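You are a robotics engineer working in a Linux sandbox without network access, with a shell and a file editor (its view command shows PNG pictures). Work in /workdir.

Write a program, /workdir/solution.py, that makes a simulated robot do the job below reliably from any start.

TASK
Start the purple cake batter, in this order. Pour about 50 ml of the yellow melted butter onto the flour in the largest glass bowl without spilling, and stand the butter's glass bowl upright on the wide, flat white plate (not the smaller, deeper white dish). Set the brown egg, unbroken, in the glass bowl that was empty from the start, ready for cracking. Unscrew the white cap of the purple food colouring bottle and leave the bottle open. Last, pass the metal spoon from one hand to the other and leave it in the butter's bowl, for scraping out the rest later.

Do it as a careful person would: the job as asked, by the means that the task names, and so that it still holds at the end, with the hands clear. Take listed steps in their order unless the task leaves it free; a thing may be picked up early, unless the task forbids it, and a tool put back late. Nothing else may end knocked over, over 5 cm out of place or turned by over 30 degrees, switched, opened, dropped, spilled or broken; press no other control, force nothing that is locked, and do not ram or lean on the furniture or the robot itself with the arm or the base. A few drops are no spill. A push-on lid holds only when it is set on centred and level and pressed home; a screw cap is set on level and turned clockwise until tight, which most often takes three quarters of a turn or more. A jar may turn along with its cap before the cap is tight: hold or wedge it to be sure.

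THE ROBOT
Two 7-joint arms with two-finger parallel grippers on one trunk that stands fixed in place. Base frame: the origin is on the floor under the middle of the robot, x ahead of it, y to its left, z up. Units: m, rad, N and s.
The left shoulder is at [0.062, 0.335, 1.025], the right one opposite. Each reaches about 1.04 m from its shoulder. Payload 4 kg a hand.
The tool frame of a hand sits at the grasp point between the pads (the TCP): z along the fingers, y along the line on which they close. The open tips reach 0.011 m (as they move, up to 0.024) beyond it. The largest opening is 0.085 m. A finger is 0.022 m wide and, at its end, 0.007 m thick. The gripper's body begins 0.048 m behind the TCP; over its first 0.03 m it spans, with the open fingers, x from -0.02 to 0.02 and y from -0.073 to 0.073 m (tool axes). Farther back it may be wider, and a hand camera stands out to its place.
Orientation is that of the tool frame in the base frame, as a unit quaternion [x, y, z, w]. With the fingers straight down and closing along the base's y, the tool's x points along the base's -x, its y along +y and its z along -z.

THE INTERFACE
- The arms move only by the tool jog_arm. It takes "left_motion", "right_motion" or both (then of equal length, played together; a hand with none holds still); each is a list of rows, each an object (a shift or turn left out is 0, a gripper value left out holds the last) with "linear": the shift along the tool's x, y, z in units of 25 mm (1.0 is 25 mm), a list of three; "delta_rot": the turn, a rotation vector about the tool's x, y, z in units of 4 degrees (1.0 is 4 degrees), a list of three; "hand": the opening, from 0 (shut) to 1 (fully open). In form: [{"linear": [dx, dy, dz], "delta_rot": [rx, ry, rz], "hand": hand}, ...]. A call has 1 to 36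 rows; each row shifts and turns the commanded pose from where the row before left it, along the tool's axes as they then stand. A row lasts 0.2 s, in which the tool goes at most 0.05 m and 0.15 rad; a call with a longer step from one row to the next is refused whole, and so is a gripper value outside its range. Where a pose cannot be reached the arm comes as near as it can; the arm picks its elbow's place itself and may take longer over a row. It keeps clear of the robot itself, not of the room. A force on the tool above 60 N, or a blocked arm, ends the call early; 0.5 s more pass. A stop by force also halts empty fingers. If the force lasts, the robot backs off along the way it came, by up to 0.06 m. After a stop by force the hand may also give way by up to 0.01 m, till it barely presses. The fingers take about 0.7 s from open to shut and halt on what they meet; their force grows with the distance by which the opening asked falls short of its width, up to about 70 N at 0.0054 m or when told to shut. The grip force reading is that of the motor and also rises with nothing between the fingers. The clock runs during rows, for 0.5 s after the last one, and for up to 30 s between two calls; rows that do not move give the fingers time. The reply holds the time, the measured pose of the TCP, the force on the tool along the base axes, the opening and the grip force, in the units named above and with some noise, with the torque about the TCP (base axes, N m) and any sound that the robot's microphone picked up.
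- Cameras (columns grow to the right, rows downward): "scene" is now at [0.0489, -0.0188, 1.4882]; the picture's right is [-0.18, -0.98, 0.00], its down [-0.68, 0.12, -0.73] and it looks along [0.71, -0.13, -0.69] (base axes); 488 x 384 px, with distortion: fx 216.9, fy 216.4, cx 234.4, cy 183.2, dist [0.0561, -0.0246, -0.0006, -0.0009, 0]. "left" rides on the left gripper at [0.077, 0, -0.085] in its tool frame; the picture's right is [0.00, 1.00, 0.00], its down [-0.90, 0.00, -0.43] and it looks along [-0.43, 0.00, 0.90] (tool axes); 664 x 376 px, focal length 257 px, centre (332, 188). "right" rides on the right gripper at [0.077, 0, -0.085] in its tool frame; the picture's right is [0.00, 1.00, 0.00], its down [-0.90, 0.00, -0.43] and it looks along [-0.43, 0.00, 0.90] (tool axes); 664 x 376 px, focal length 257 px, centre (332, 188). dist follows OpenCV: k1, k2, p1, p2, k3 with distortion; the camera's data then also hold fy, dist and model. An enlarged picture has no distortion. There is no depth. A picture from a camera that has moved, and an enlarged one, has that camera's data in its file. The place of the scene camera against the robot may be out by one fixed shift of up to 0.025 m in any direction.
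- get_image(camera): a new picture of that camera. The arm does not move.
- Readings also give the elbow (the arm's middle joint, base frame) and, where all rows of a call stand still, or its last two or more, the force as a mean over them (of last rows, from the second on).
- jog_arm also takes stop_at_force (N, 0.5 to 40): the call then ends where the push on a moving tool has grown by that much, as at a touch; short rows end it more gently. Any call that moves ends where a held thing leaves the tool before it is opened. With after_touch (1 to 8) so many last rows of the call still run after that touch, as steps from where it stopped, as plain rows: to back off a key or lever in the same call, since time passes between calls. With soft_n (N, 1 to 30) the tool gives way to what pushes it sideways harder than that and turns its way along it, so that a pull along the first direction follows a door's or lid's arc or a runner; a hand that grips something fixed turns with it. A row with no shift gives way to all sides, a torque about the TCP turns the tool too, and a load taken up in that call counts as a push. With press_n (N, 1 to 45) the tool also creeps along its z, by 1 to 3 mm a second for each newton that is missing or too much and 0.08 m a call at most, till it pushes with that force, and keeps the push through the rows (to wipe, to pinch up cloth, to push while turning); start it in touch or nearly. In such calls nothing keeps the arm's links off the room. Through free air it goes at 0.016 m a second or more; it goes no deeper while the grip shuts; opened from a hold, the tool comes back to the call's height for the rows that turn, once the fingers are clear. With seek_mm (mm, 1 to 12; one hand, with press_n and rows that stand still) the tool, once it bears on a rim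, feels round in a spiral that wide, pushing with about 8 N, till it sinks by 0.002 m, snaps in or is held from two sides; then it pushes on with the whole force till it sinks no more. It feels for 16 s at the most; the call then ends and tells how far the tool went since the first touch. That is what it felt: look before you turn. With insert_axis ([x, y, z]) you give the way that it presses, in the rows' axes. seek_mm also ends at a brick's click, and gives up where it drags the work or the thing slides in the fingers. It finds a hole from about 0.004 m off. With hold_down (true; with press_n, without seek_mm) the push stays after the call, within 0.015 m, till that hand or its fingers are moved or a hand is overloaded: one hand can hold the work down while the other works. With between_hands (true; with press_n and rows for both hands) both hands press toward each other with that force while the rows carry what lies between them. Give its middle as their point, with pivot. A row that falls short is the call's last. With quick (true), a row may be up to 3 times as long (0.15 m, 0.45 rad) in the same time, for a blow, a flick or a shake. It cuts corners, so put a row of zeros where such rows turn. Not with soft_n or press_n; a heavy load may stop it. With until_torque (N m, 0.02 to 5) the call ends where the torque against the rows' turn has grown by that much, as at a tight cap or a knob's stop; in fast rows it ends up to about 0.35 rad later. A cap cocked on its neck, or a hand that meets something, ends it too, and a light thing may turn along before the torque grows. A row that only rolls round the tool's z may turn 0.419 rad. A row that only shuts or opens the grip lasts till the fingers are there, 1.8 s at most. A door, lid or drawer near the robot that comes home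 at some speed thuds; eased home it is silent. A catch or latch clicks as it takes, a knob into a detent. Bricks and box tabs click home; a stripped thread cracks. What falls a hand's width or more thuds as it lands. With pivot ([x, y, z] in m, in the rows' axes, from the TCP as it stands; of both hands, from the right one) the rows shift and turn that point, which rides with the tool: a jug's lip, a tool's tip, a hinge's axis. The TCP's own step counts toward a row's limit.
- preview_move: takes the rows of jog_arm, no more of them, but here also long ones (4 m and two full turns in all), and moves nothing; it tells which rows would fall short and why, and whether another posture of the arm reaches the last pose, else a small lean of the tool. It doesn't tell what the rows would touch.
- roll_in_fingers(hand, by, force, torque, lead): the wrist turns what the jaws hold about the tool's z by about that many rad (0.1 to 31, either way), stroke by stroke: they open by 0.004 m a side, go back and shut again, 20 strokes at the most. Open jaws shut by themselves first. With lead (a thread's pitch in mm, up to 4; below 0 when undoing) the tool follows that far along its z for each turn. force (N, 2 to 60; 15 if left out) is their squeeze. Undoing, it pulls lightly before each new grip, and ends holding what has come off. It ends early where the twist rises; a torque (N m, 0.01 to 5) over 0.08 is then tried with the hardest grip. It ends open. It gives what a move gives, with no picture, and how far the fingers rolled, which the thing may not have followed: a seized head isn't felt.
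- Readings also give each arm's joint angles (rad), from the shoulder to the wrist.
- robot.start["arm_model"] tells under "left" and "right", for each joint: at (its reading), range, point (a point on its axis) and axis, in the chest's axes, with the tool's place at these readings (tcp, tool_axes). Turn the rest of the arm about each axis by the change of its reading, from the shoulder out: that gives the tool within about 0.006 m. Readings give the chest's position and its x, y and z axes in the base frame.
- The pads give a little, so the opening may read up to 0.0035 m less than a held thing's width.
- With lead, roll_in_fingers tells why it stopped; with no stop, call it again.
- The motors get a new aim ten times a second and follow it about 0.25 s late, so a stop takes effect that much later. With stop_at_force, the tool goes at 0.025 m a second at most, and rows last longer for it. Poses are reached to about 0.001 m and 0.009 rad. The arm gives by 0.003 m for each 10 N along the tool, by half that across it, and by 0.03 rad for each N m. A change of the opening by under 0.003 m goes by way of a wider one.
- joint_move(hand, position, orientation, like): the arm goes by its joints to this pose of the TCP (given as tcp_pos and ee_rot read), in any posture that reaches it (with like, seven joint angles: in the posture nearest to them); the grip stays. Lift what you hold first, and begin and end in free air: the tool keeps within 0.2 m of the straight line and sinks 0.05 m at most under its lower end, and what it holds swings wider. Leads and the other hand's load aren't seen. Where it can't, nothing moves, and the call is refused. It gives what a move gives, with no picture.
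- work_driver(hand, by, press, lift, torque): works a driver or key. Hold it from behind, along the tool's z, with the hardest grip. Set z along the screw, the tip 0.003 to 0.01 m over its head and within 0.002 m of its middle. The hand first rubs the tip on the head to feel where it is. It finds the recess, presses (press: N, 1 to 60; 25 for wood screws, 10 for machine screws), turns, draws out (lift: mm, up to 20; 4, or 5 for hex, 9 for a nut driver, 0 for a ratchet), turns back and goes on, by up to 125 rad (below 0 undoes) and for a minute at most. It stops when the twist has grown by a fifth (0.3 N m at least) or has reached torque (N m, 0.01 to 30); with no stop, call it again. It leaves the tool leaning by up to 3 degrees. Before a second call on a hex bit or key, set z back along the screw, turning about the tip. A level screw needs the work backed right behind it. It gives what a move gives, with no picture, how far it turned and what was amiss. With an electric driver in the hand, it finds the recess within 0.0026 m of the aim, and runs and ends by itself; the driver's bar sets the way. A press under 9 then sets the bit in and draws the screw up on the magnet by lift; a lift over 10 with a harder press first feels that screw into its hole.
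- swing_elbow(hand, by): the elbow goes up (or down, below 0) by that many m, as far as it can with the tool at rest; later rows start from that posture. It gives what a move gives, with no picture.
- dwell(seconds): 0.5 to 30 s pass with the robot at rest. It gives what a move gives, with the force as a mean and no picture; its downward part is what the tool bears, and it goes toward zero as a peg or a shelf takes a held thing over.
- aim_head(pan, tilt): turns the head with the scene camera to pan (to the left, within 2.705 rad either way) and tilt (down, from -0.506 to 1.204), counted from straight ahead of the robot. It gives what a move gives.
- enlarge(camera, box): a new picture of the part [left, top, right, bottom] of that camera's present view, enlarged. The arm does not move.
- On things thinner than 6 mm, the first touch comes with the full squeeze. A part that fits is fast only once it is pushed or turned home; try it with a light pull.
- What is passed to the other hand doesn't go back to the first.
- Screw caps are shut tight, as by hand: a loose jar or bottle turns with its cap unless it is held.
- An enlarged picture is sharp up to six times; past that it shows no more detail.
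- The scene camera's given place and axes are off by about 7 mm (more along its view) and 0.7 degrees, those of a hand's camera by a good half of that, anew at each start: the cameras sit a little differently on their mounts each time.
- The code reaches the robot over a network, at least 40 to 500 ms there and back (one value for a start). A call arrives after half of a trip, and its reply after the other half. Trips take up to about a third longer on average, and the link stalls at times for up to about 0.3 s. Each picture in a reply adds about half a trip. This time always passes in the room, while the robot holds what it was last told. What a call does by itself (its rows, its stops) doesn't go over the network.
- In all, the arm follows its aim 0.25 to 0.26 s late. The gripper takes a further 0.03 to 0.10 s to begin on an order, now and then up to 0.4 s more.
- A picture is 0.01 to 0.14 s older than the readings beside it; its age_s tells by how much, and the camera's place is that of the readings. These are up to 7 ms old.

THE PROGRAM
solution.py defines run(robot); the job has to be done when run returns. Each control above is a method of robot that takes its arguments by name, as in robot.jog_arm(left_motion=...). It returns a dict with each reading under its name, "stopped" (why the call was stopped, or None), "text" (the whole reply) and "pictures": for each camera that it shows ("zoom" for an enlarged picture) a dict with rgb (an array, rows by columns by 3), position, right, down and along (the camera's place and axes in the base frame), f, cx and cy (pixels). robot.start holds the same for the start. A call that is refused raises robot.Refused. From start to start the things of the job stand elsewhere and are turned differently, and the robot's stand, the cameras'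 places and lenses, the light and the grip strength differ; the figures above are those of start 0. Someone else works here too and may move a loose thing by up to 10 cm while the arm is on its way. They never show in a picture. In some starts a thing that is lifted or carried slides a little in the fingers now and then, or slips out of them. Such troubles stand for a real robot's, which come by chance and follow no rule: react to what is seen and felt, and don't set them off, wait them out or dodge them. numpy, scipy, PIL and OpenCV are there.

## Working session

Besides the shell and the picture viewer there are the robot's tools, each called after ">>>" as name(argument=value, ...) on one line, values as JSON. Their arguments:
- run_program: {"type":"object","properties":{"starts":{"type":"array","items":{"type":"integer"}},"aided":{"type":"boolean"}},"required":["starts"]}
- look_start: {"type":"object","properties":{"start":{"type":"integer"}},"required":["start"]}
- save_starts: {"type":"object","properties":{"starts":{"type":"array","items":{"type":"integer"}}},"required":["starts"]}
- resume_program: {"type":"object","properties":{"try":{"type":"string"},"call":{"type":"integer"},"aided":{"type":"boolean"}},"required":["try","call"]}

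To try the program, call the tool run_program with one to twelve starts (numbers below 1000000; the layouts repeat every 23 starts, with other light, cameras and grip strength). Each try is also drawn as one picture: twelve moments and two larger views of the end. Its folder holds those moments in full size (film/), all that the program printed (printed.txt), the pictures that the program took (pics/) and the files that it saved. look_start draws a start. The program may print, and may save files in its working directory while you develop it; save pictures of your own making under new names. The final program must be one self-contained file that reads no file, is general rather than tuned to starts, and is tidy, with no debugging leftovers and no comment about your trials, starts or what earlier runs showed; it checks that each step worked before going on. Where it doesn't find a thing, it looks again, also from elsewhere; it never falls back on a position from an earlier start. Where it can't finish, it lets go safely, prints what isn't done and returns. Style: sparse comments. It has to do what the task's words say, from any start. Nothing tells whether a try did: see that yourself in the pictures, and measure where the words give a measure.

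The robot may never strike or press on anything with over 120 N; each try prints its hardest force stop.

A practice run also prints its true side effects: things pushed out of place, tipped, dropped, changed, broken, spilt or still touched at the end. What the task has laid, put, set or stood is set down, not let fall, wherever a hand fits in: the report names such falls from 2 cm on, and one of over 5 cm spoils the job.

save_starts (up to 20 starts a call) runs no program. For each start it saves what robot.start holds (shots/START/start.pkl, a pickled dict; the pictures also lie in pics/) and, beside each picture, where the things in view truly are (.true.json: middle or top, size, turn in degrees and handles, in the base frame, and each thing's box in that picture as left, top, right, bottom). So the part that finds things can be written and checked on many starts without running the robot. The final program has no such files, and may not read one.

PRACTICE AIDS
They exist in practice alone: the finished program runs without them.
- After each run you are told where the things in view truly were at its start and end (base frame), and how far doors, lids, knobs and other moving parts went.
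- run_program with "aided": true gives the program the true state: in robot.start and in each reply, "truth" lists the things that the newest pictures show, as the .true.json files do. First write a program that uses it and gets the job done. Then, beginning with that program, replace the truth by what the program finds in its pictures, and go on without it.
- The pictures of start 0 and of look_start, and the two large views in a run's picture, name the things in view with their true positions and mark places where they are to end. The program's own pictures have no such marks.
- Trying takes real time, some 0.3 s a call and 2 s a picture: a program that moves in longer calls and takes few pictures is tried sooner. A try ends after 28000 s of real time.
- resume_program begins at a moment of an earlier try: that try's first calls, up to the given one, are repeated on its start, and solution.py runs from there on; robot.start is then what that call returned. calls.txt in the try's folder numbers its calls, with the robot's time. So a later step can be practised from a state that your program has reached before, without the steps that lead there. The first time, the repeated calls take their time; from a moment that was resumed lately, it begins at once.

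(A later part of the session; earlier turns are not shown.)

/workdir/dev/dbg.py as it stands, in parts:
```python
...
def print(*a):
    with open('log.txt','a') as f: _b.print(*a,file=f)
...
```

```bash
cd /workdir/dev; head -c 29000 src/f_job.py
```

```text
# ---------------------------------------------------------------- handling

def difference(a, b):
    return np.dot(a.gap(b), (1, 0.3))


def nearest(poses, pose):
    return min(poses, key=lambda other: difference(other, pose))


class Hands:
    """Finding, taking and setting down."""

    def __init__(self, robot):
        self.rig = Rig(robot)
        self.bench = Bench(self.rig)
        self.planner = Planner(self.rig, self.bench)

    def nearer(self, name):
        return "left" if self.bench.pose(name).p[1] > 0 else "right"

    def aim(self, hand, point, distance, roll=0.0):
        """Points the hand's camera at a point from above."""
        away = self.rig.away(hand, point)
        leans = [(abs(lean - 0.4), downward(away, lean) @ turn(roll * Z)) for lean in (0.1, 0.4, 0.6, 0.8)]
        self.planner.go(hand, [(cost, [Pose(point, R).backed(distance)]) for cost, R in leans])

    def find(self, name, *cameras):
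        """Looks for a thing where it was, then with the arms out of the way, then from elsewhere."""
        bench = self.bench
        if bench.locate(name, *cameras):
            return
        if name not in bench.held:
            for hand in HANDS:
                self.planner.park(hand)
            if bench.locate(name, "scene") or bench.note(name, bench.scan()):
                return
            if any(self.search(hand, name) for hand in HANDS if not bench.load(hand)):
                return
        raise Trouble(f"the {name} is not to be seen")

    def search(self, hand, name):
        """Looks over the hand's half of the table with its camera."""
        bench = self.bench
        for x, y in ((0.45, 0.1), (0.7, 0.1), (0.7, 0.4), (0.45, 0.45)):
            self.aim(hand, np.array([x, y * SIDE[hand], bench.table]), 0.28)
            found = bench.note(name, [bench.view(hand)])
            if found:
                break
        self.planner.park(hand)
        return found

    def survey(self):
        """Measures the cameras' offsets on the bowls' rims, then finds all things."""
        rig, bench = self.rig, self.bench

        def rims(views, slack, near=None):
            found = [(view, name, find_rim(view, name, bench.table, near and near[name], slack))
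                     for view in views for name in near or RIMS]
            return [(view, name, *rim) for view, name, rim in found if rim]

        def places(sightings):
            return {name: centre for _, name, centre, _ in sorted(sightings, key=lambda s: len(s[3]))}

        for hand in HANDS:
            self.planner.park(hand)
        rig.call("aim_head", pan=0, tilt=0.85)
        before = places(rims(bench.scan(), 0.04))
        for _ in range(3):
            if not before:
                raise Trouble("no bowl is to be seen")
            sightings = []
            for hand in HANDS:
                target = max(before.values(), key=lambda p: SIDE[hand] * p[1])
                for distance, roll in ((0.3, 0), (0.15, 1.3), (0.19, -1.3)):
                    self.aim(hand, at_height(target, bench.table + 0.06), distance, roll)
                    sightings += rims([bench.view(hand)], 0.016, before)
                self.planner.park(hand)
            views = bench.scan()
            sightings += rims(views, 0.04)
            after = places(s for s in sightings if s[0].name == "scene")
            still = {name for name in after if name in before and norm((after[name] - before[name])[:2]) < 0.012}
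            before = after
            if len(still) == len(after):
                break
        sightings = [s for s in sightings if s[1] in still and norm((s[2] - after[s[1]])[:2]) < 0.08]
        bench.table, bench.mounts = calibrate(sightings)
        views = [View(view.picture, bench.mounts.get("scene"), view.name, view.spheres) for view in views]
        for name in ("plate", *RIMS, "egg", "bottle", "spoon"):
            if not bench.note(name, views):
                self.find(name)
        bench.map_table(views)

    def home_in(self, hand, name, grasps, grasp, camera, hover):
        """Corrects the approach in two looks; returns the grasp, or None where the thing is gone from it."""
        for distance in (hover, 0.06):
            seen = self.bench.locate(name, camera, "scene")
            planned, grasp = grasp, nearest([g for _, g in grasps(self.bench.pose(name))], grasp)
            shift, twist = planned.gap(grasp)
            print("TAKE", name, distance, seen, round(shift, 4), round(twist, 3))  # DEBUG
            if not seen or shift > 0.025 or twist > 0.3:
                return None
            self.rig.move(hand, grasp.backed(distance), grasp.backed(0.06), speed=0.1)
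        return grasp

    def reach_for(self, hand, name, grasps, width, camera=None, hover=0.12):
        """Brings the open fingers round a thing, wherever it is moved; grasps(pose) gives (preference, tool pose)."""
        rig, bench = self.rig, self.bench
        camera = camera or hand
        blocked, doubted = [], []
        rig.grip(hand, width)
        for attempt in range(5):
            self.find(name, *((camera, "scene") if attempt else ("scene", camera)))
            options = [(cost + 2 * sum(norm(grasp.p - p) < 0.012 for p in blocked), [grasp.backed(hover), grasp])
                       for cost, grasp in grasps(bench.pose(name))]
            start, grasp = self.planner.go(hand, options, [name])
            grasp = self.home_in(hand, name, grasps, grasp, camera, hover)
            place = bench.pose(name).p
            if grasp and rig.feel(hand, grasp, 4, speed=0.025):
                blocked.append(grasp.p)
            elif grasp:
                # The fingers now hide much of the thing, so one doubt about each place is enough.
                if any(norm(place - p) < 0.004 for p in doubted) or not bench.has_moved(name, 0.007, camera, "scene"):
                    return
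                print("DOUBT", name, place, bench.pose(name).p)  # DEBUG
                doubted.append(place)
            tool = rig.pose(hand)
            rig.move(hand, tool.backed(max(0, (tool.p - start.p) @ start.R[:, 2])), speed=0.1)
        raise Trouble(f"the {name} could not be reached")

    def close_on(self, hand, name, width=0.0):
        self.rig.pinch(hand, width)
        if not self.rig.gripping(hand):
            raise Trouble(f"the {hand} hand missed the {name}")

    def lift(self, hand, name, height):
        self.bench.pick_up(hand, name)
        self.rig.move(hand, self.rig.pose(hand).shifted(height * Z), speed=0.08, ease=2)
        self.check_grip(hand)

    def check_grip(self, hand):
        if not self.rig.gripping(hand):
            raise Trouble(f"the {self.bench.load(hand)} slipped out")

    def check_load(self, hand):
        """Makes sure that the hand still holds its thing, and sees how, where that matters."""
        name = self.bench.load(hand)
        self.check_grip(hand)
        self.bench.locate(name, *{"butter": (hand, hand), "spoon": ("scene", hand)}.get(name, ()))

    def bring_over(self, hand, target, options, cameras):
        """Carries the load to the best of options(), following the target when it is moved; returns that option."""
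        bench = self.bench
        bench.locate(target, "scene")
        for attempt in range(4):
            before = bench.pose(target)
            chosen = self.planner.go(hand, options(), [target, "plate"])
            self.check_load(hand)
            seen = bench.locate(target, *cameras)
            if (seen or attempt > 1) and before.gap(bench.pose(target))[0] < 0.025:
                return chosen
            if not seen:
                self.find(target)
        raise Trouble(f"the {target} does not stay in its place")

    def set_down(self, hand, target, places, rise, width):
        """Lowers the held thing by touch and lets go; places() gives (preference, its pose) on or in the target."""
        rig, bench = self.rig, self.bench
        name = bench.load(hand)

        def options():
            tools = [(cost, bench.tool_for(name, place)) for cost, place in places()]
            return [(cost, [tool.shifted(rise * Z), tool.shifted(0.012 * Z)]) for cost, tool in tools]

        for attempt in range(4):
            if target:
                self.bring_over(hand, target, options, (hand, "scene"))
            else:
                self.planner.go(hand, options())
                self.check_load(hand)
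            above = nearest([poses[0] for _, poses in options()], rig.pose(hand))
            shift, twist = above.gap(rig.pose(hand))
            print("PUT", name, shift, twist)  # DEBUG
            if shift > 0.03:
                continue
            if shift > 0.002 or twist > 0.02:
                rig.move(hand, above, speed=0.06, spin=0.3)
            down = above.shifted(-rise * Z)
            touched = (rig.feel(hand, down.shifted(0.012 * Z), 2, speed=0.025)
                       or rig.feel(hand, down.shifted(-0.03 * Z), 2, speed=0.009))
            print("TOUCH", touched, rig.pose(hand).p[2] - down.p[2], rig.state["stopped"])  # DEBUG
            self.check_grip(hand)
            missed = target and attempt < 2 and bench.has_moved(target, 0.015, "scene", hand)
            if touched and not missed and rig.pose(hand).p[2] < down.p[2] + 0.025:
                self.let_go(hand, width)
                return
            rig.move(hand, above, speed=0.06)
        raise Trouble(f"the {name} could not be set down")

    def let_go(self, hand, width, back=0.08):
        rig, name = self.rig, self.bench.load(hand)
        if name:
            self.bench.put_down(name)
        rig.grip(hand, width)
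        rig.glide(hand, rig.pose(hand).backed(back), speed=0.08)

    def free_spots(self, name, near, room):
        """Upright poses on bare table round a point, the nearest preferred."""
        bench = self.bench
        others = np.vstack([bench.clutter, *bench.solids([name])])
        spots = []
        for distance in (0, 0.07, 0.1, 0.14, 0.19):
            for point in circle(at_height(near, bench.table), distance, count=12 if distance else 1):
                free = clearance(np.array([[*point + 0.01 * Z, 0]]), others)
                if free > room and distance_outside(point[None, :2], bench.edge)[0] < -room:
                    spots.append((4 * distance + shortfall(free, room + 0.06) * 4, point))
        return sorted(spots, key=lambda s: s[0])[:8]


# ---------------------------------------------------------------- the job

POUR_ML = 50
HEAD_TILT = deg(3)
THREAD_PITCH = 0.003
UPRIGHT_REACH = 0.645
SPOON_SLOPE = deg(30)


class Job(Hands):

    def __init__(self, robot):
        super().__init__(robot)
        self.butter_at_first = None
        self.bottle_home = self.taker = None

    # The butter

    def hold_bowl(self):
        """Pinches the rim on the hand's own side, with the pads flat on the wall."""
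        rig, bench = self.rig, self.bench
        if "butter" in bench.held:
            return bench.held["butter"][0]
        hand = self.nearer("butter")
        radius, height = RIMS["butter"]
        far = norm((bench.pose("mixing").p - rig.chain[hand].shoulder)[:2])
        lean = float(np.interp(far, (0.75, 0.9), (deg(15), deg(38))))

        def grasps(bowl):
            for swing, side in itertools.product(np.arange(-1.2, 1.3, 0.3), (SIDE[hand], -SIDE[hand])):
                yaw = rig.away(hand, bowl.p) + swing
                R = turn(-side * deg(14) * heading(yaw)) @ downward(yaw, lean)
                rim = bowl.p + (height + 0.002) * Z + radius * heading(yaw + side * np.pi / 2)
                yield 0.5 * abs(swing) + (side != SIDE[hand]), Pose(rim, R)

        self.reach_for(hand, "butter", grasps, 0.035)
        self.close_on(hand, "butter")
        self.butter_at_first = self.butter_at_first or gauge_butter(bench.shown_by["butter"], bench.pose("butter"))
        print("FIRST", self.butter_at_first)  # DEBUG
        bench.locate("butter", hand)
        self.lift(hand, "butter", 0.05)
        return hand

    def bowl_facing(self, point, yaw):
        """The level pose of the held bowl with its foot at this point and the hand's camera toward yaw."""
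        bowl = self.bench.held["butter"][1]
        return upright(point, point[2], yaw - bearing(bowl.R.T @ X))

    def butter_left(self, hand):
        bench = self.bench
        for attempt in range(3):
            self.check_load(hand)
            bowl = bench.pose("butter")
            if attempt or angle_between(bowl.R[:, 2], Z) > deg(2.5):
                level = self.bowl_facing(bowl.p + 0.015 * attempt * Z, self.rig.yaw(hand) + 0.2 * attempt)
                self.rig.move(hand, bench.tool_for("butter", level), speed=0.06, spin=0.3)
                self.check_load(hand)
            self.rig.wait(1)
            bowl = bench.pose("butter")
            ml = gauge_butter(bench.view(hand, "butter", bowl.p + 0.015 * Z, 0.06), bowl)
            print("BUTTER", ml)  # DEBUG
            if ml is not None:
                return ml
        raise Trouble("the butter's level is not to be seen")

    def tip(self, hand, tilt, safe):
        """Tilts the bowl toward the hand over the flour and back; up to the safe tilt nothing runs out."""
        rig, bench = self.rig, self.bench
        radius, height = RIMS["butter"]

        def tilted(yaw, short, angle):
            mixing = bench.pose("mixing").p
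            under_lip = max(0.012, height * np.cos(angle) - 0.028 * np.sin(angle))
            lip = mixing + (RIMS["mixing"][1] + 0.02 + under_lip) * Z - short * heading(yaw)
            level = self.bowl_facing(lip + radius * heading(yaw) - height * Z, yaw)
            return bench.tool_for("butter", level.turned(-angle * heading(yaw + np.pi / 2), lip))

        def options():
            away = rig.away(hand, bench.pose("mixing").p)
            for swing, short in itertools.product(np.arange(-0.9, 1, 0.3), (0, 0.015, 0.03)):
                cost = 0.4 * abs(swing + 0.2 * SIDE[hand]) + 25 * short
                yield cost, [tilted(away + swing, short, angle) for angle in np.linspace(safe, tilt, 6)]

        planned = self.bring_over(hand, "mixing", options, ("scene", hand))
        path = min((poses for _, poses in options()), key=lambda poses: difference(poses[-1], planned[-1]))
        try:
            rig.move(hand, *path, speed=0.05, spin=0.17)
            rig.wait(4)
        finally:
            rig.glide(hand, *path[::-1], speed=0.08, spin=0.35)
        rig.wait(0.7)

    def pour_butter(self):
        bench = self.bench
        hand = self.hold_bowl()
        rest = bench.pose("butter").p
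        left = self.butter_left(hand)
        self.butter_at_first = self.butter_at_first or left
        wanted = self.butter_at_first - POUR_ML
        tilt = tilt_that_leaves(wanted) + HEAD_TILT
        for _ in range(4):
            if left < wanted + 6:
                break
            self.tip(hand, tilt, tilt_that_leaves(left) - deg(17))
            levels = [(abs(swing) + 8 * rise, self.bowl_facing(rest + rise * Z, self.rig.yaw(hand) + swing))
                      for swing in (0, -0.4, 0.4) for rise in (0.02, 0.06)]
            self.planner.go(hand, [(cost, [bench.tool_for("butter", bowl)]) for cost, bowl in levels])
            left = self.butter_left(hand)
            tilt += tilt_that_leaves(wanted) - tilt_that_leaves(left)
        if left > wanted + 8:
            raise Trouble("too little butter has run out")
        print(f"Poured about {self.butter_at_first - left:.0f} ml of butter.")

    def stand_bowl(self):
        bench = self.bench
        hand = self.hold_bowl()
        yaw = self.rig.yaw(hand)

        def places():
            return [(0.4 * abs(swing), self.bowl_facing(bench.pose("plate").p + PLATE_FLOOR * Z, yaw + swing))
                    for swing in np.arange(-1.5, 1.6, 0.3)]

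        self.set_down(hand, "plate", places, 0.045, 0.035)
        self.find("butter", hand, "scene")
        self.planner.park(hand)
        bench.has_moved("plate", 0.015, "scene")
        if not bench.stands_in(bench.pose("butter").p, "plate", 0.035):
            raise Trouble("the butter's bowl does not stand on the plate")

    # The egg

    def egg_in_bowl(self, *cameras):
        self.find("empty", *cameras)
        self.find("egg", *cameras)
        return self.bench.stands_in(self.bench.pose("egg").p, "empty", 0.055)

    def set_egg(self):
        rig, bench = self.rig, self.bench
        hand = self.nearer("empty")

        def grasps(egg):
            away = rig.away(hand, egg.p)
            for swing, lean in itertools.product(np.arange(-1.8, 1.9, 0.45), (0.15, 0.4, 0.6)):
                R = turn(-lean * heading(away + np.pi / 2)) @ downward(away + swing)
                lengthwise = (R[:, 1] @ egg.R[:, 2]) ** 2
                yield 0.3 * abs(swing) + 3 * (lean - 0.15) + 5 * lengthwise, Pose(egg.p, R).backed(0.0085)

        def places():
            egg = bench.pose("egg")
            rise = EGG_WIDTH / 2 + abs(egg.R[2, 2]) * (EGG_LENGTH - EGG_WIDTH - 0.004) / 2
            return [(0.3 * abs(swing), Pose(bench.pose("empty").p + (BOWL_FLOOR + rise) * Z, turn(swing * Z) @ egg.R))
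                    for swing in np.arange(-2.0, 2.1, 0.4)]

        if "egg" not in bench.held:
            if self.planner.scatter and self.egg_in_bowl("scene", hand):
                return
            self.reach_for(hand, "egg", grasps, 0.075)
            # An egg on its end topples at a touch from one side, so both fingers meet it in one move.
            stands = bench.pose("egg").R[2, 2] > 0.5
            self.close_on(hand, "egg", EGG_WIDTH - 0.004 if stands else EGG_LENGTH - 0.002)
            self.lift(hand, "egg", 0.04)
        self.set_down(hand, "empty", places, RIMS["empty"][1] + 0.022, rig.opening(hand) + 0.013)
        rig.grip(hand, FULL_OPENING)
        if not self.egg_in_bowl(hand, "scene"):
            raise Trouble("the egg is not in its bowl")
        self.planner.park(hand)

    # The bottle

    def hold_bottle(self, hand):
        """Grips the standing bottle from the hand's own side."""
        rig, bench = self.rig, self.bench

        def grasps(bottle):
            for swing in deg(np.arange(10, 121, 10)):
                for cost, lean, height in ((0, 78, 0.051), (0.6, 74, 0.047)):
                    R = downward(-SIDE[hand] * swing, deg(lean))
                    yield cost + 0.8 * abs(swing - deg(60)), Pose(bottle.p + height * Z, R).backed(0.01)

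        self.reach_for(hand, "bottle", grasps, 0.07, hover=0.1)
        self.close_on(hand, "bottle")
        tool = rig.pose(hand)
        bench.at["bottle"] = bench.at["bottle"].shifted(-(tool.inverse() @ bench.at["bottle"]).p[1] * tool.R[:, 1])

    def shift_bottle(self, hand, shifts):
        tool = self.rig.pose(hand)
        self.lift(hand, "bottle", 0.005)
        options = [(cost, [tool.shifted(shift + 0.005 * Z), tool.shifted(shift)]) for cost, shift in shifts]
        self.rig.move(hand, self.planner.go(hand, options)[1], speed=0.02)
        self.check_load(hand)
        self.bench.put_down("bottle")

    def unscrew(self, hand):
        """Turns the cap stroke by stroke till a light pull takes it off."""
        rig, bench = self.rig, self.bench
        cap = bench.pose("bottle").p + CAP_FOOT * Z
        along = bearing(rig.pose(OTHER[hand]).R[:, 2])
        options = []
        for flip, swing, stroke in itertools.product((0, np.pi), (0, -0.2, 0.2), deg([100, 70])):
            yaws = along + flip + swing + np.linspace(-stroke / 2, stroke / 2, 5)
            arc = [Pose(cap + 0.0245 * Z, downward(yaw)) for yaw in yaws]
            options.append((2 * abs(swing) - 2 * stroke, [arc[0].shifted(0.032 * Z), *arc, arc[-1].shifted(0.032 * Z)]))
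        rig.grip(hand, 0.04)
        arc = self.planner.go(hand, options, ["bottle"])[1:-1]
        stroke = arc[0].gap(arc[-1])[1]
        if rig.feel(hand, arc[0], 4, speed=0.025):
            raise Trouble("the fingers met the cap")
        for count in range(10):
            turns = (count + np.linspace(0, 1, len(arc))) * stroke / (2 * np.pi)
            path = [pose.shifted(min(t, 1) * THREAD_PITCH * Z) for pose, t in zip(arc, turns)]
            if count:
                rig.move(hand, *[pose.raised_to(path[0].p[2]) for pose in arc[::-1]])
            self.close_on(hand, "cap")
            rig.move(hand, *path[1:], spin=0.55)
            if turns[-1] > 0.5 and not rig.feel(hand, path[-1].shifted(0.012 * Z), 5):
                bench.capped = False
                bench.held["cap"] = (hand, arc[-1].inverse() @ upright(cap, cap[2]))
                rig.move(hand, arc[-1].shifted(0.032 * Z), speed=0.06)
                return
            rig.grip(hand, 0.038)
        raise Trouble("the cap does not come off")

    def lay_cap(self, hand):
        cap = self.bench.pose("cap")
        places = [(cost + 0.3 * abs(swing), Pose(spot, turn(swing * Z) @ cap.R))
                  for cost, spot in self.free_spots("cap", self.bottle_home, 0.05) for swing in (0, -0.9, 0.9, -1.7)]
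        self.set_down(hand, None, lambda: places, 0.04, 0.045)

    def bottle_is_open(self):
        bench = self.bench
        self.find("bottle", "scene")
        neck = bench.pose("bottle").p + CAP_FOOT * Z
        bench.capped = not whiteness(bench.view("scene", point=neck, half=0.08), neck) < 0.4
        return not bench.capped

    def open_bottle(self):
        rig, bench = self.rig, self.bench
        if "cap" in bench.held:
            self.lay_cap(bench.held["cap"][0])
        for hand in HANDS:
            self.planner.park(hand)
        if self.bottle_home is None or not self.bottle_is_open():
            self.find("bottle", "scene")
            turner = self.nearer("bottle")
            holder = OTHER[turner]
            self.hold_bottle(holder)
            bottle = bench.pose("bottle").p
            self.bottle_home = bottle if self.bottle_home is None else self.bottle_home
            beyond = norm((bottle - rig.chain[turner].shoulder)[:2]) - UPRIGHT_REACH
            if beyond > 0:
                away = rig.away(turner, bottle)
                self.shift_bottle(holder, [(abs(a), -(beyond + 0.015) / np.cos(a) * heading(away + a))
                                           for a in (0, -0.4, 0.4, -0.8, 0.8)])
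            self.unscrew(turner)
            self.lay_cap(turner)
            self.planner.park(turner)
            way_back = self.bottle_home - bench.pose("bottle").p
            if 0.025 < norm(way_back) < 0.12:
                self.shift_bottle(holder, [(0, way_back)])
            self.let_go(holder, 0.07)
            self.planner.park(holder)
            if not self.bottle_is_open():
                raise Trouble("the cap is still on the bottle")

    # The spoon

    def hold_spoon(self, hand, along):
        """Takes the lying spoon by its handle at one of these points along it, the first if it can."""
        def grasps(spoon):
            for (x, _, height), flip, lean in itertools.product(spoon_edge(along), (0, np.pi), (0, -0.25, 0.25)):
                tool = Pose(spoon.apply([x, 0, height]), downward(bearing(spoon.R[:, 0]) + flip, lean))
                cost = 60 * abs(x - along[0]) + 0.2 * flip + 4 * abs(lean)
                yield cost, tool.backed(0.027 + 0.011 * abs(lean) - height)

        self.reach_for(hand, "spoon", grasps, 0.035)
        self.close_on(hand, "spoon")
        self.lift(hand, "spoon", 0.04)

    @staticmethod
    def end_grasps(spoon):
        """From behind the handle's end, with the pads on its flat faces."""
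        return [(0, spoon @ Pose(np.array([-0.075, 0, 0.0035]), axes(X + 0.11 * Z, side * Y))) for side in (1, -1)]

    def present_spoon(self, giver):
        """Holds the spoon out with its handle's end toward the other hand."""
        bench, taker = self.bench, OTHER[giver]
        self.rig.grip(taker, 0.045)
        self.check_grip(giver)
        options = []
        for x, y, rise, yaw in itertools.product((0.44, 0.52), (0.0, 0.1), (0.08, 0.13, 0.18), deg([90, 65])):
            R = turn(SIDE[giver] * yaw * Z) @ turn(deg(25) * Y)
            spoon = Pose(np.array([x, SIDE[giver] * y, bench.table + rise]), R)
            reach = min(self.planner.own_cost(taker, [grasp.backed(0.1), grasp], ["spoon", giver])[0]
                        for _, grasp in self.end_grasps(spoon))
            options.append((reach + 8 * rise + 2 * y + 0.5 * (np.pi / 2 - yaw), [bench.tool_for("spoon", spoon)]))
        self.planner.go(giver, options)
        self.check_grip(giver)

    def pass_spoon(self):
        bench = self.bench
        taker = self.taker or self.nearer("butter")
        giver = OTHER[taker]
        if not self.taker:
            if "spoon" not in bench.held:
                self.hold_spoon(giver, (0.01, -0.017))
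            self.present_spoon(giver)
            self.reach_for(taker, "spoon", self.end_grasps, 0.045, camera="scene", hover=0.1)
            self.close_on(taker, "spoon")
            bench.pick_up(taker, "spoon")
            self.taker = taker
            self.let_go(giver, 0.035, back=0.06)
        self.planner.park(giver)

    def leave_spoon(self):
        bench, hand = self.bench, self.taker

        def places():
            bowl = bench.pose("butter").p
            for yaw in -SIDE[hand] * deg(np.arange(-60, 121, 15)):
                R = turn(yaw * Z) @ turn(SPOON_SLOPE * Y)
                tip = bowl + 0.016 * heading(yaw) + 0.005 * Z
                yield 0.5 * abs(yaw + SIDE[hand] * deg(65)), Pose(tip - R @ [0.08, 0, 0.001], R)

        if "spoon" not in bench.held:
            self.hold_spoon(hand, (-0.05, -0.025))
        self.check_load(hand)
        self.set_down(hand, "butter", places, RIMS["butter"][1] + 0.02, 0.045)
        self.planner.park(hand)
        bowl, spoon = bench.pose("butter").p, bench.pose("spoon")
        view = bench.view("scene", point=spoon.p, half=0.14)
        frame = Pose(bowl, axes(spoon.R[:, 0], spoon.R[:, 1]))
        rests = [spoon.turned(-a * spoon.R[:, 1], bowl) for a in (0, 0.06, 0.12)]
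        if not any(match_spoon(view, rest, frame, (0.015, 0.021, 0.45)) for rest in rests):
            raise Trouble("the spoon is not in the butter's bowl")

    # The whole

    def recover(self):
        """Forgets what has slipped out, and draws empty hands back."""
        rig, bench = self.rig, self.bench
        for hand in HANDS:
            name = bench.load(hand)
            if name:
                try:
                    self.check_load(hand)
                    continue
                except Trouble:
                    bench.put_down(name)
                    bench.at[name] = upright(bench.at[name].p, bench.table)
            rig.grip(hand, min(rig.opening(hand) + 0.025, FULL_OPENING))
            if rig.pose(hand).p[2] < bench.table + 0.16:
                rig.glide(hand, rig.pose(hand).backed(0.07), speed=0.08)

    def put_aside(self, hand):
        bench, name = self.bench, self.bench.load(hand)
        pose = bench.pose(name)
        if name == "butter":
            pose = self.bowl_facing(pose.p, self.rig.yaw(hand))
        solid = pose.place(SOLIDS[name])
        depth = pose.p[2] - np.min(solid[:, 2] - solid[:, 3])
        places = [(cost, Pose(spot + depth * Z, pose.R)) for cost, spot in self.free_spots(name, pose.p, 0.07)]
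        self.set_down(hand, None, lambda: places, 0.06, self.rig.opening(hand) + 0.025)

    def give_up(self):
        """Sets down what the hands still hold and draws them clear."""
        for hand in HANDS:
            try:
                self.recover()
                if self.bench.load(hand):
                    self.put_aside(hand)
                self.planner.park(hand)
            except (Trouble, ValueError) as trouble:
                print(f"The {hand} hand could not be cleared: {trouble}")

    def attempt(self, title, step):
        """Tries a step a few times, each time with other choices; tells whether it worked."""
        for count in range(4):
            self.planner.scatter = 0.7 * count
            try:
                if count:
                    self.recover()
                step()
                return True
            except (Trouble, ValueError) as trouble:
                print(f"Trying to {title}: {trouble}")
        return False

    def do(self):
        steps = [("find the things", self.survey),
                 ("pour the butter", self.pour_butter),
                 ("stand its bowl on the plate", self.stand_bowl),
                 ("set the egg in the empty bowl", self.set_egg),
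                 ("open the bottle", self.open_bottle),
                 ("pass the spoon", self.pass_spoon),
                 ("leave the spoon in the butter's bowl", self.leave_spoon)]
        for done, (title, step) in enumerate(steps):
            if not self.attempt(title, step):
                self.give_up()
                print("Not done:", "; ".join(title for title, _ in steps[done:]))
                return
        print("All done.")


def run(robot):
    Job(robot).do()
```

```bash
cd /workdir/dev; tail -c +29001 src/f_job.py
```

```text
(no output)
```

```bash
cd /workdir; cat dev/mock.py; cat dev/t19.py; cat dev/t18.py; cat dev/dbg.py; cat dev/e0.py; cat dev/sumup.sh; ls runs | tail -30
```

```text
# kinematic stand-in: checks the job's logic and the planner, with true poses instead of pictures
import sys,time,json,pickle,builtins
import sol
from sol import *
from replay import N
np.set_printoptions(precision=3,suppress=True,linewidth=200)
def layout(i):
    d={}
    for c in ['scene','left','right']:
        for t in json.load(open(f'/workdir/shots/{i}/pics/000_{c}.true.json'))['things']: d[t['name']]=t
    at={n:upright(d[N[n]]['centre'],0.85) for n in ('butter','empty','mixing','plate','bottle')}
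    at['egg']=egg_pose(d['egg']['centre'][:2],0.85); at['spoon']=upright(d['spoon']['centre'],0.85,deg(d['spoon']['yaw']))
    return at
class Robot:
    class Refused(Exception): pass
    def __init__(s,i):
        s.start=pickle.load(open(f'/workdir/shots/{i}/start.pkl','rb')); s.st={k:v for k,v in s.start.items() if k!='pictures'}
        r=Rig(s); s.chain=r.chain; s.q={h:r.joints(h) for h in HANDS}; s.P={h:r.pose(h) for h in HANDS}; s.t=0; s.near=(1,); s.swings=0; s.pics=0
    def reply(s,stopped=None):
        for h in HANDS:
            s.st[h+'_tcp_pos']=s.P[h].p; s.st[h+'_ee_rot']=Rotation.from_matrix(s.P[h].R).as_quat(); s.st[h+'_joint angles']=s.q[h]
        s.st['stopped']=stopped; s.st['time_s']=s.t; return dict(s.st)
    def jog_arm(s,stop_at_force=None,**m):
        (k,rows),=m.items(); h=k.split('_')[0]; assert 1<=len(rows)<=36
        s.t+=0.7
        for r in rows:
            s.t+=0.2
            if 'hand' in r:
                w=r['hand']*0.085; s.t+=0.6; holds=w==0 or 0.0385<w<0.0399
                s.st[h+'_opening']=({0:s.width}.get(w,0.0415) if holds else w); s.st[h+'_grip_force']=30 if holds else 0; continue
            d=Pose(np.array(r['linear'])*0.025,turn(np.array(r['delta_rot'])*deg(4))); assert norm(d.p)<=0.05 and norm(turn_of(d.R))<=0.15
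            q=s.chain[h].solve(s.P[h]@d,s.q[h])
            if q is None: return s.reply()
            s.q[h]=q; s.P[h]=s.P[h]@d; s.near=min(s.near,(clearance(s.chain[h].links(q)[3:],TRUNK),h,round(s.t)))
        return s.reply('touch' if stop_at_force in (2.5,) else None)
    def joint_move(s,hand,position,orientation,like):
        g=Pose(np.array(position),Rotation.from_quat(orientation).as_matrix()); qs=s.chain[hand].postures(g)
        if not qs: raise s.Refused('no way')
        s.q[hand]=min(qs,key=lambda q:norm(q-like)); s.P[hand]=g; s.t+=8; s.swings+=1; return s.reply()
    def dwell(s,seconds): s.t+=seconds; return s.reply()
    def aim_head(s,**k): return s.reply()
def trial(i,seed=None,verbose=False):
    log=[]
    sol.print=lambda *a: (log.append(' '.join(map(str,a))), verbose and builtins.print(*a))
    robot=Robot(i); at=layout(i); job=Job(robot); b=job.bench; rig=job.rig
    if seed is not None:
        rng=np.random.default_rng(seed)
        for n in rng.permutation(list(at)):
            for _ in range(50):
                p=at[n].shifted(rng.uniform(0,0.1 if n not in('mixing',) else 0.07)*heading(rng.uniform(0,6.3)))
                if n=='spoon': p=p.turned(rng.uniform(0,6.3)*Z)
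                if p.p[0]>(0.4 if n=='plate' else 0.34) and all(clearance(p.place(SOLIDS[n]),o.place(SOLIDS[m]))>0.025 for m,o in at.items() if m!=n): at[n]=p;break
    def survey():
        for h in HANDS: job.planner.park(h)
        for h in HANDS:
            for d,roll in ((0.3,0),(0.15,1.3),(0.19,-1.3)): job.aim(h,at_height(at['empty' if h=='left' else 'butter'].p,0.91),d,roll)
            job.planner.park(h)
        b.at=dict(at); b.clutter,b.edge=pickle.load(open('/workdir/dev/clutter1.pkl','rb')); b.edge=np.array([[0.3,-0.8],[1.1,-0.8],[1.1,0.8],[0.3,0.8]])
    job.survey=survey
    def locate(name,*c):
        robot.pics+=1; robot.width={'butter':0.0047,'bottle':0.032,'spoon':0.006}.get(name,0.02); return True
    b.locate=locate; b.view=lambda *a,**k:None
    ml=[80,80,32]; b.shown_by["butter"]=None; sol.gauge_butter=lambda v,bowl: ml.pop(0) if len(ml)>1 else ml[0]
    sol.whiteness=lambda *a:0; sol.match_spoon=lambda *a:True
    feel=rig.feel
    def feel2(hand,goal,force,speed=0.01):
        if force==2 and speed<0.02: feel(hand,goal.shifted(0.03*Z),force,speed); return True
        if force==5: robot.width=0.0235
        return feel(hand,goal,force,speed)
    rig.feel=feel2
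    t=time.time(); job.do()
    plans=[l.split() for l in log if l.startswith('PLAN')]
    builtins.print(i,seed,f'sim {robot.t:.0f} cpu {time.time()-t:.0f} swings {robot.swings} near {robot.near[0]:.3f} {robot.near[1:]}',' '.join(p[1][0]+p[4]+('S' if p[5]=='swing' else '') for p in plans[10:]),[l for l in log if l.startswith(('Try','Not','The'))],flush=True)
if __name__=='__main__':
    for a in sys.argv[1:]:
        v=a.endswith('v'); a=a.rstrip('v').split(':'); trial(int(a[0]),int(a[1]) if len(a)>1 else None,v)
import pickle,sys,numpy as np
def load(d):
    f=open(d+'/calls.pkl','rb'); L=[]
    while True:
        try: L.append(pickle.load(f))
        except EOFError: break
    return L
if __name__=='__main__':
    L=load(sys.argv[1])
    for i in range(int(sys.argv[2])-1,min(int(sys.argv[3]),len(L))):
        n,a,s=L[i]
        if n not in('jog_arm','joint_move'): continue
        h=a.get('hand') or ('left' if 'left_motion' in a else 'right')
        odd=[l for l in s['text'].split('\n') if l and not l.startswith(('left joints','right joints','left_','right_','time_s','chest','head pan'))]
        print(i+1,n[:5],h[0],len(a.get(h+'_motion',[])),s[h+'_tcp_pos'],s[h+'_joint angles'],'el',s[h+'_elbow'],odd or '')
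import pickle,sys,numpy as np,glob,os
import sol
from sol import *
np.set_printoptions(precision=3,suppress=True)
def load(d):
    f=open(d+'/calls.pkl','rb'); L=[]
    while True:
        try: L.append(pickle.load(f))
        except EOFError: break
    return L
st=pickle.load(open(sorted(glob.glob('../shots/*/start.pkl'))[0],'rb'))
class R: start=st
rig=Rig(R)
def path(d,k,h):
    L=load(d); s=dict(st)
    for n,a,r in L[:k-1]: s.update(r)
    rig.state=s; P=rig.pose(h); q=rig.joints(h); ch=rig.chain[h]
    for row in L[k-1][1][h+'_motion']:
        P=P@Pose(np.array(row['linear'])*0.025,turn(np.array(row['delta_rot'])*deg(4)))
        q2=ch.solve(P,q); q=q if q2 is None else q2
        pts=ch.forward(q)[1]
        print(P.p,'wrist',pts[5],'elbow',pts[3],'hand-trunk %.3f'%clearance(P.place(hand_spheres(0.07)),TRUNK),'fore %.3f'%clearance(ch.links(q)[7:],TRUNK),q)
    print(L[k-1][2][h+'_joint angles'],L[k-1][2][h+'_elbow'])
path(sys.argv[1],int(sys.argv[2]),sys.argv[3])
import builtins as _b, pickle as _pk, traceback as _tb
def print(*a):
    with open('log.txt','a') as f: _b.print(*a,file=f)
np.set_printoptions(precision=4, suppress=True, linewidth=200)
def truth(rig, name):
    for t in rig.state.get('truth', []):
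        if t['name'] == name: return t
def show(rig, hand, tag=''):
    s=rig.state
    print(f"[{tag}] t={s['time_s']} {hand} p={s[hand+'_tcp_pos']} q={s[hand+'_joint angles']} F={s[hand+'_contact_force']} T={s[hand+'_torque']} open={s[hand+'_opening']} gf={s[hand+'_grip_force']} stop={s.get('stopped')}")
def extra(reply):
    return [l for l in reply['text'].split('\n') if not l.startswith(('left joints','right joints','left_','right_','time_s','chest','head pan'))]
def hop(rig, hand, goal):
    qs=rig.chain[hand].postures(goal)
    q=max(qs,key=rig.chain[hand].margin)
    rig.swing(hand,goal,q)
    show(rig,hand,'hop')
def snap(rig,cam): return View(rig.call('get_image',camera=cam)['pictures'][cam],rig.mount[cam])
def zoom_at(rig,cam,view,p,half):
    u,v=view.project(np.array(p)); W,H=view.size; r=half/view.pixel_size(np.array(p))
    return View(rig.call('enlarge',camera=cam,box=[int(max(0,u-r*W/H)),int(max(0,v-r)),int(min(W,u+r*W/H)),int(min(H,v+r))])['pictures']['zoom'],rig.mount[cam])
def tr(rig,*names):
    for t in rig.state.get('truth',[]):
        if t['name'] in names: print('    truth',{k:v for k,v in t.items() if k!='size'})
import time as _time
_call=Rig.call
def _timed(self,name,**a):
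    t=_time.time(); s=self.state['time_s']; r=_call(self,name,**a)
    with open('wall.txt','a') as f: f.write(f"{_time.strftime('%H:%M:%S')} {name} sim {self.state['time_s']-s:.1f} wall {_time.time()-t:.1f}\n")
    with open('calls.pkl','ab') as f: _pk.dump((name,a,{k:v for k,v in r.items() if k!='pictures'}),f)
    return r
Rig.call=_timed
_N={'butter':'glass butter bowl','empty':'spare glass bowl','mixing':'large glass mixing bowl','plate':'side plate','egg':'egg','bottle':'food colouring bottle','spoon':'spoon','cap':'bottle cap'}
_MID={'butter':0.0285,'empty':0.03,'mixing':0.045,'plate':0.01,'egg':0.0015,'bottle':0.048,'spoon':0.009}
_note=Bench.note
def _noted(self,name,views,near=None):
    t=_time.time(); ok=_note(self,name,views,near); T=truth(self.rig,_N[name])
    s=f"  t={self.rig.state['time_s']} pic{_count[0]} note {name} {views[0].name} {ok}"
    if ok:
        P=self.pose(name); c=P.apply(_MID[name]*Z); s+=f" at {c} yaw {np.degrees(bearing(P.R[:,0])):.0f} tilt {np.degrees(angle_between(P.R[:,2],Z)):.1f}"
        if T: s+=f" ERR {np.round(1000*(c-T['centre']),1)}"
    if T: s+=f" true {T['centre']} yaw {T['yaw']} tilt {T['tilt']}"
    print(s); return ok
Bench.note=_noted
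_count=[0]
_call2=Rig.call
def _logged(self,name,**a):
    r=_call2(self,name,**a); _count[0]+=1
    if name=='jog_arm':
        h='left' if 'left_motion' in a else 'right'; rows=a[h+'_motion']
        if 'hand' in rows[0] or r['stopped'] or 'stop_at_force' in a: show(self,h,f"{_count[0]} {'grip' if 'hand' in rows[0] else 'jog'}")
        odd=[l for l in extra(r) if l and not l.startswith('stopped in row')]
        if odd: print('   text',_count[0],odd)
    return r
Rig.call=_logged
for _n in ('survey','pour_butter','stand_bowl','set_egg','open_bottle','lay_cap','pass_spoon','leave_spoon','recover','give_up'):
    def _wrap(f,n):
        def g(self,*a):
            print(f"=== {n} t={self.rig.state['time_s']} call {_count[0]} {_time.strftime('%H:%M:%S')}")
            with open(f'state_{n}.pkl','wb') as o: _pk.dump(_state(self),o)
            return f(self,*a)
        return g
    setattr(Job,_n,_wrap(getattr(Job,_n),_n))
_grip=Rig.grip
def _grip2(self,hand,width):
    self.__dict__.setdefault('asked',{})[hand]=width; _grip(self,hand,width)
Rig.grip=_grip2
def _state(job):
    b=job.bench; P=lambda p:(p.p.tolist(),p.R.tolist())
    return dict(call=_count[0],table=float(b.table),mounts={k:P(v) for k,v in b.mounts.items()},at={k:P(v) for k,v in b.at.items()},held={k:(v[0],P(v[1])) for k,v in b.held.items()},capped=b.capped,
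        clutter=b.clutter.round(3).tolist(),edge=None if b.edge is None else b.edge.tolist(),
        job={k:(v.tolist() if isinstance(v,np.ndarray) else v) for k,v in job.__dict__.items() if k not in('rig','bench','planner')})
def run(robot):
    try: Job(robot).do()
    except Exception: print(_tb.format_exc()); raise
for d in "$@"; do echo "${d#runs/}: $(grep -E '^(FIRST|BUTTER)' $d/log.txt | awk '{printf "%.0f ",$2}') | $(grep -E '^TOUCH' $d/log.txt | awk '{printf "%.1f ",$3*1000}') | egg $(grep -E 'grip\].* left .*open=0.04[0-3].* gf=[0-9.]+' $d/log.txt | sed -E 's/.*gf=([0-9.]+).*/\1/' | awk '$1>1{printf "%s ",$1}')| $(grep -E '^(Trying|Not done|All done|The |   text)' $d/log.txt | cut -c1-110| tr '\n' ';') | unseen: $(grep -E 'note .* False' $d/log.txt | awk '{printf "%s/%s ",$4,$5}') | big: $(grep -E '^TAKE' $d/log.txt | awk '$5>0.006{printf "%s@%s:%s ",$2,$3,$5}') $(grep -E '^PUT' $d/log.txt | awk '$3>0.01{printf "put %s:%.3f ",$2,$3}')"; done
015_start353
015_start379
016_start1771
016_start1772
016_start1773
016_start1774
016_start1775
016_start1776
016_start1777
016_start1778
016_start1779
016_start1780
016_start1781
016_start1782
017_start12
017_start13
017_start14
017_start15
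017_start16
017_start17
017_start18
017_start19
017_start20
017_start21
017_start22
019_start13
019_start15
019_start17
019_start19
019_start20
```

```bash
cd /workdir; for s in 13 15 17 19 20; do echo == $s; cat runs/017_start$s/printed.txt; done; cat runs/017_start15/calls.txt | cut -c1-170 | sed -n 95,220p
```

```text
== 13
Poured about 48 ml of butter.
Trying to open the bottle: the left hand did not arrive: it fell short
All done.
== 15
Poured about 52 ml of butter.
Trying to open the bottle: the left hand did not arrive: it fell short
Trying to open the bottle: the fingers met the cap
Trying to open the bottle: the left hand did not arrive: it fell short
Trying to open the bottle: the left hand did not arrive: it fell short
Not done: open the bottle; pass the spoon; leave the spoon in the butter's bowl
== 17
Poured about 50 ml of butter.
Trying to open the bottle: the right hand finds no way
Trying to open the bottle: the right hand finds no way
All done.
== 19
Trying to pour the butter: the right hand finds no way
Trying to pour the butter: the right hand did not arrive: it fell short
Trying to pour the butter: the right hand did not arrive: it fell short
Trying to pour the butter: the right hand did not arrive: it fell short
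The right hand could not be cleared: the right hand finds no way
Not done: pour the butter; stand its bowl on the plate; set the egg in the empty bowl; open the bottle; pass the spoon; leave the spoon in the butter's bowl
== 20
Trying to pour the butter: the right hand did not arrive: stopped in row 6 (right hand): the held thing left the tool; the commanded pose is now the measured one
Trying to pour the butter: the right hand finds no way
Trying to pour the butter: the right hand did not arrive: it fell short
Trying to pour the butter: the right hand did not arrive: it fell short
The right hand could not be cleared: the right hand finds no way
Not done: pour the butter; stand its bowl on the plate; set the egg in the empty bowl; open the bottle; pass the spoon; leave the spoon in the butter's bowl
95 233.9 s jog_arm
96 234.4 s enlarge
97 236.4 s jog_arm
98 238.9 s jog_arm
99 240.5 s jog_arm
100 241.0 s get_image
101 242.0 s get_image
102 248.5 s jog_arm
103 249.0 s enlarge
104 250.9 s jog_arm
105 251.4 s enlarge
106 257.0 s jog_arm
107 257.6 s get_image
108 259.7 s jog_arm
109 260.3 s get_image
110 261.8 s jog_arm
111 265.2 s jog_arm
112 265.8 s get_image
113 268.0 s jog_arm
114 270.4 s jog_arm
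115 275.8 s jog_arm
116 278.2 s jog_arm
117 279.9 s jog_arm
118 284.3 s jog_arm
119 285.5 s jog_arm
120 288.5 s jog_arm
121 290.7 s jog_arm
122 292.4 s jog_arm
123 294.6 s jog_arm
124 298.8 s jog_arm
125 305.4 s jog_arm
126 306.6 s jog_arm
127 307.3 s enlarge
128 308.2 s enlarge
129 309.0 s enlarge
130 310.9 s jog_arm
131 311.4 s enlarge
132 317.1 s jog_arm
133 318.3 s jog_arm
134 319.0 s get_image
135 321.1 s jog_arm
136 321.7 s get_image
137 323.2 s jog_arm
138 326.8 s jog_arm
139 327.4 s get_image
140 329.5 s jog_arm
141 330.9 s jog_arm
142 335.7 s jog_arm
143 337.8 s jog_arm
144 339.2 s jog_arm
145 341.4 s jog_arm
146 343.0 s jog_arm
147 345.4 s jog_arm
148 349.8 s jog_arm
149 356.2 s jog_arm
150 356.8 s enlarge
151 357.7 s enlarge
152 358.4 s enlarge
153 360.1 s jog_arm
154 360.7 s enlarge
155 367.4 s jog_arm
156 367.9 s get_image
157 370.1 s jog_arm
158 370.6 s get_image
159 372.1 s jog_arm
160 375.5 s jog_arm
161 376.0 s get_image
162 378.3 s jog_arm
163 380.0 s jog_arm
164 386.3 s jog_arm
165 387.5 s jog_arm
166 390.0 s jog_arm
167 391.7 s jog_arm
168 396.1 s jog_arm
169 397.3 s jog_arm
170 400.2 s jog_arm
171 402.4 s jog_arm
172 404.1 s jog_arm
173 406.6 s jog_arm
174 410.9 s jog_arm
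175 412.4 s jog_arm
176 418.7 s jog_arm
177 420.0 s jog_arm
178 420.5 s enlarge
179 421.4 s enlarge
180 422.2 s enlarge
181 424.0 s jog_arm
182 424.6 s enlarge
183 431.1 s jog_arm
184 432.3 s jog_arm
185 432.9 s get_image
186 435.2 s jog_arm
187 435.8 s get_image
188 437.5 s jog_arm
189 441.2 s jog_arm
190 441.7 s get_image
191 443.9 s jog_arm
192 445.3 s jog_arm
193 450.4 s jog_arm
194 452.8 s jog_arm
195 454.4 s jog_arm
196 459.0 s jog_arm
197 460.4 s jog_arm
198 463.4 s jog_arm
199 465.6 s jog_arm
200 467.3 s jog_arm
201 469.6 s jog_arm
202 474.6 s jog_arm
203 475.8 s jog_arm
204 477.5 s jog_arm
205 479.1 s jog_arm
206 481.6 s jog_arm
207 487.5 s jog_arm
```

```bash
cd /workdir; cat > solution.py <<'E'
def run(robot):
    print(robot.start["text"])
    import pickle
    pickle.dump({k:v for k,v in robot.start.items() if k!='pictures'},open('st.pkl','wb'))
E
ls runs/017_start15; ls runs/017_start15/pics | tail -50 | head -30; sed -n 100,135p runs/017_start13/calls.txt
```

```text
calls.txt
film
film.png
pics
printed.txt
solution.py
131_zoom.json
131_zoom.png
133_right.json
133_right.png
135_right.json
135_right.png
139_right.json
139_right.png
157_zoom.json
157_zoom.png
158_zoom.json
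158_zoom.png
159_zoom.json
159_zoom.png
161_zoom.json
161_zoom.png
164_right.json
164_right.png
166_right.json
166_right.png
170_right.json
170_right.png
182_zoom.json
182_zoom.png
183_zoom.json
183_zoom.png
184_zoom.json
184_zoom.png
187_zoom.json
187_zoom.png
100 186.1 s jog_arm
101 189.1 s jog_arm
102 189.2 s get_image
103 190.8 s jog_arm
104 191.9 s jog_arm
105 197.1 s jog_arm
106 197.9 s jog_arm
107 199.9 s jog_arm
108 201.1 s jog_arm
109 205.1 s jog_arm
110 205.9 s jog_arm
111 207.9 s jog_arm
112 209.7 s jog_arm
113 210.9 s jog_arm
114 212.7 s jog_arm
115 217.2 s jog_arm
116 222.9 s jog_arm
117 223.0 s enlarge
118 223.4 s enlarge
119 223.6 s enlarge
120 224.8 s jog_arm
121 224.8 s enlarge
122 230.7 s jog_arm
123 230.8 s get_image
124 233.1 s jog_arm
125 233.2 s get_image
126 234.3 s jog_arm
127 237.3 s jog_arm
128 237.3 s get_image
129 238.9 s jog_arm
130 239.9 s jog_arm
131 244.9 s jog_arm
132 246.9 s jog_arm
133 248.1 s jog_arm
134 252.1 s jog_arm
135 253.1 s jog_arm
```

>>> resume_program(try="017_start15", call=123)

```text
start 15: the program ran to its end; ended at 295 s after 0 calls; force stops 0; side effects: none; picture: runs/020_start15/film.png
truly, at the start (base frame, m): glass butter bowl middle [0.799, -0.203, 0.878], turned -76.0 degrees; large glass mixing bowl middle [0.85, 0.001, 0.895], turned -90.0 degrees; side plate middle [0.525, -0.419, 0.86], turned -34.0 degrees; egg middle [0.632, -0.006, 0.878], turned -79.0 degrees; spare glass bowl middle [0.695, 0.186, 0.88], turned 0.0 degrees; food colouring bottle middle [0.576, 0.114, 0.898], turned -113.0 degrees; spoon middle [0.541, -0.055, 0.859], turned -96.0 degrees; bottle cap middle [0.576, 0.114, 0.941], turned -113.0 degrees
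truly, at the end (base frame, m): glass butter bowl middle [0.525, -0.421, 0.885], turned -100.0 degrees; large glass mixing bowl middle [0.85, 0.001, 0.895], turned -90.0 degrees; side plate middle [0.525, -0.419, 0.86], turned -34.0 degrees; egg middle [0.698, 0.155, 0.877], turned -100.0 degrees; spare glass bowl middle [0.695, 0.185, 0.88], turned 0.0 degrees; food colouring bottle middle [0.575, 0.114, 0.898], turned -112.0 degrees; spoon middle [0.541, -0.055, 0.859], turned -96.0 degrees; bottle cap middle [0.575, 0.114, 0.943], turned -12.0 degrees; glass sugar bowl middle [0.886, 0.153, 0.872], turned -90.0 degrees
truly, parts that move: kitchen scale tare button slides from 0 (shut) to 2 (open) mm: -0 at the start, -0 to -0 on the way, -0 at the end; kitchen timer dial turns from 0 (shut) to 355 (open) degrees: 0 at the start, 0 to 0 on the way, 0 at the end
time_s: 294.6
left_tcp_pos: [0.5753, 0.1287, 1.0183]
left_ee_rot: [0.967, -0.254, -0.004, -0.005]
left_contact_force: [-0.4, -0.4, -0.8]
left_torque: [0.01, -0.05, 0.0]
left_opening: 0.0489
left_grip_force: 0.0
left_joint angles: [0.283, 0.63, -0.187, 1.072, 0.119, 1.459, 0.065]
left_elbow: [0.2984, 0.2655, 1.3651]
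right_tcp_pos: [0.5873, 0.0457, 0.9076]
right_ee_rot: [0.497, 0.595, 0.404, -0.485]
right_contact_force: [0.8, -0.3, 0.1]
right_torque: [0.0, -0.01, -0.04]
right_opening: 0.0584
right_grip_force: 0.0
right_joint angles: [-0.374, 1.576, -1.354, 1.272, 0.03, 0.84, 1.667]
right_elbow: [0.4498, -0.4944, 1.0264]
right joints allow a turn about the tool's z of: [5.411, -1.92]
chest position: [0.0001, 0.0002, 1.0249]
chest axes: [[1.0, 0.0, 0.0], [0.0, 1.0, 0.0], [0.0, 0.0, 1.0]]
head pan, tilt: [0.002, 0.85]
```

>>> resume_program(try="017_start15", call=119)

```text
start 15: the program ran to its end; ended at 286 s after 0 calls; force stops 0; side effects: dye purple is still touched; dye purple/cap is still touched; picture: runs/021_start15/film.png
truly, at the start (base frame, m): glass butter bowl middle [0.799, -0.203, 0.878], turned -76.0 degrees; large glass mixing bowl middle [0.85, 0.001, 0.895], turned -90.0 degrees; side plate middle [0.525, -0.419, 0.86], turned -34.0 degrees; egg middle [0.632, -0.006, 0.878], turned -79.0 degrees; spare glass bowl middle [0.695, 0.186, 0.88], turned 0.0 degrees; food colouring bottle middle [0.576, 0.114, 0.898], turned -113.0 degrees; spoon middle [0.541, -0.055, 0.859], turned -96.0 degrees; bottle cap middle [0.576, 0.114, 0.941], turned -113.0 degrees
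truly, at the end (base frame, m): glass butter bowl middle [0.525, -0.421, 0.885], turned -100.0 degrees; large glass mixing bowl middle [0.85, 0.001, 0.895], turned -90.0 degrees; side plate middle [0.525, -0.419, 0.86], turned -34.0 degrees; egg middle [0.698, 0.155, 0.877], turned -100.0 degrees; spare glass bowl middle [0.695, 0.185, 0.88], turned 0.0 degrees; food colouring bottle middle [0.577, 0.117, 0.898], turned -113.0 degrees; spoon middle [0.541, -0.055, 0.859], turned -96.0 degrees; bottle cap middle [0.577, 0.117, 0.943], turned -12.0 degrees; glass sugar bowl middle [0.886, 0.153, 0.872], turned -90.0 degrees
truly, parts that move: kitchen scale tare button slides from 0 (shut) to 2 (open) mm: -0 at the start, -0 to -0 on the way, -0 at the end; kitchen timer dial turns from 0 (shut) to 355 (open) degrees: 0 at the start, 0 to 0 on the way, 0 at the end
time_s: 285.5
left_tcp_pos: [0.5709, 0.121, 0.9518]
left_ee_rot: [0.966, -0.257, -0.001, 0.003]
left_contact_force: [-6.9, -9.7, 3.9]
left_torque: [-0.3, -0.04, -0.09]
left_opening: 0.0233
left_grip_force: 55.7
left_joint angles: [0.279, 0.66, -0.195, 1.237, 0.119, 1.255, 0.051]
left_elbow: [0.3084, 0.2645, 1.3581]
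right_tcp_pos: [0.5768, 0.1168, 0.8944]
right_ee_rot: [0.502, 0.593, 0.4, -0.486]
right_contact_force: [6.5, 7.9, 0.1]
right_torque: [-0.26, 0.32, -0.04]
right_opening: 0.0328
right_grip_force: 55.6
right_joint angles: [-0.244, 1.597, -1.351, 1.251, 0.026, 0.728, 1.651]
right_elbow: [0.4678, -0.4434, 1.0174]
left joints allow a turn about the tool's z of: [3.491, -3.84]
chest position: [0.0, 0.0002, 1.0249]
chest axes: [[1.0, 0.0, 0.0001], [0.0, 1.0, 0.0], [-0.0001, 0.0, 1.0]]
head pan, tilt: [0.002, 0.85]
```

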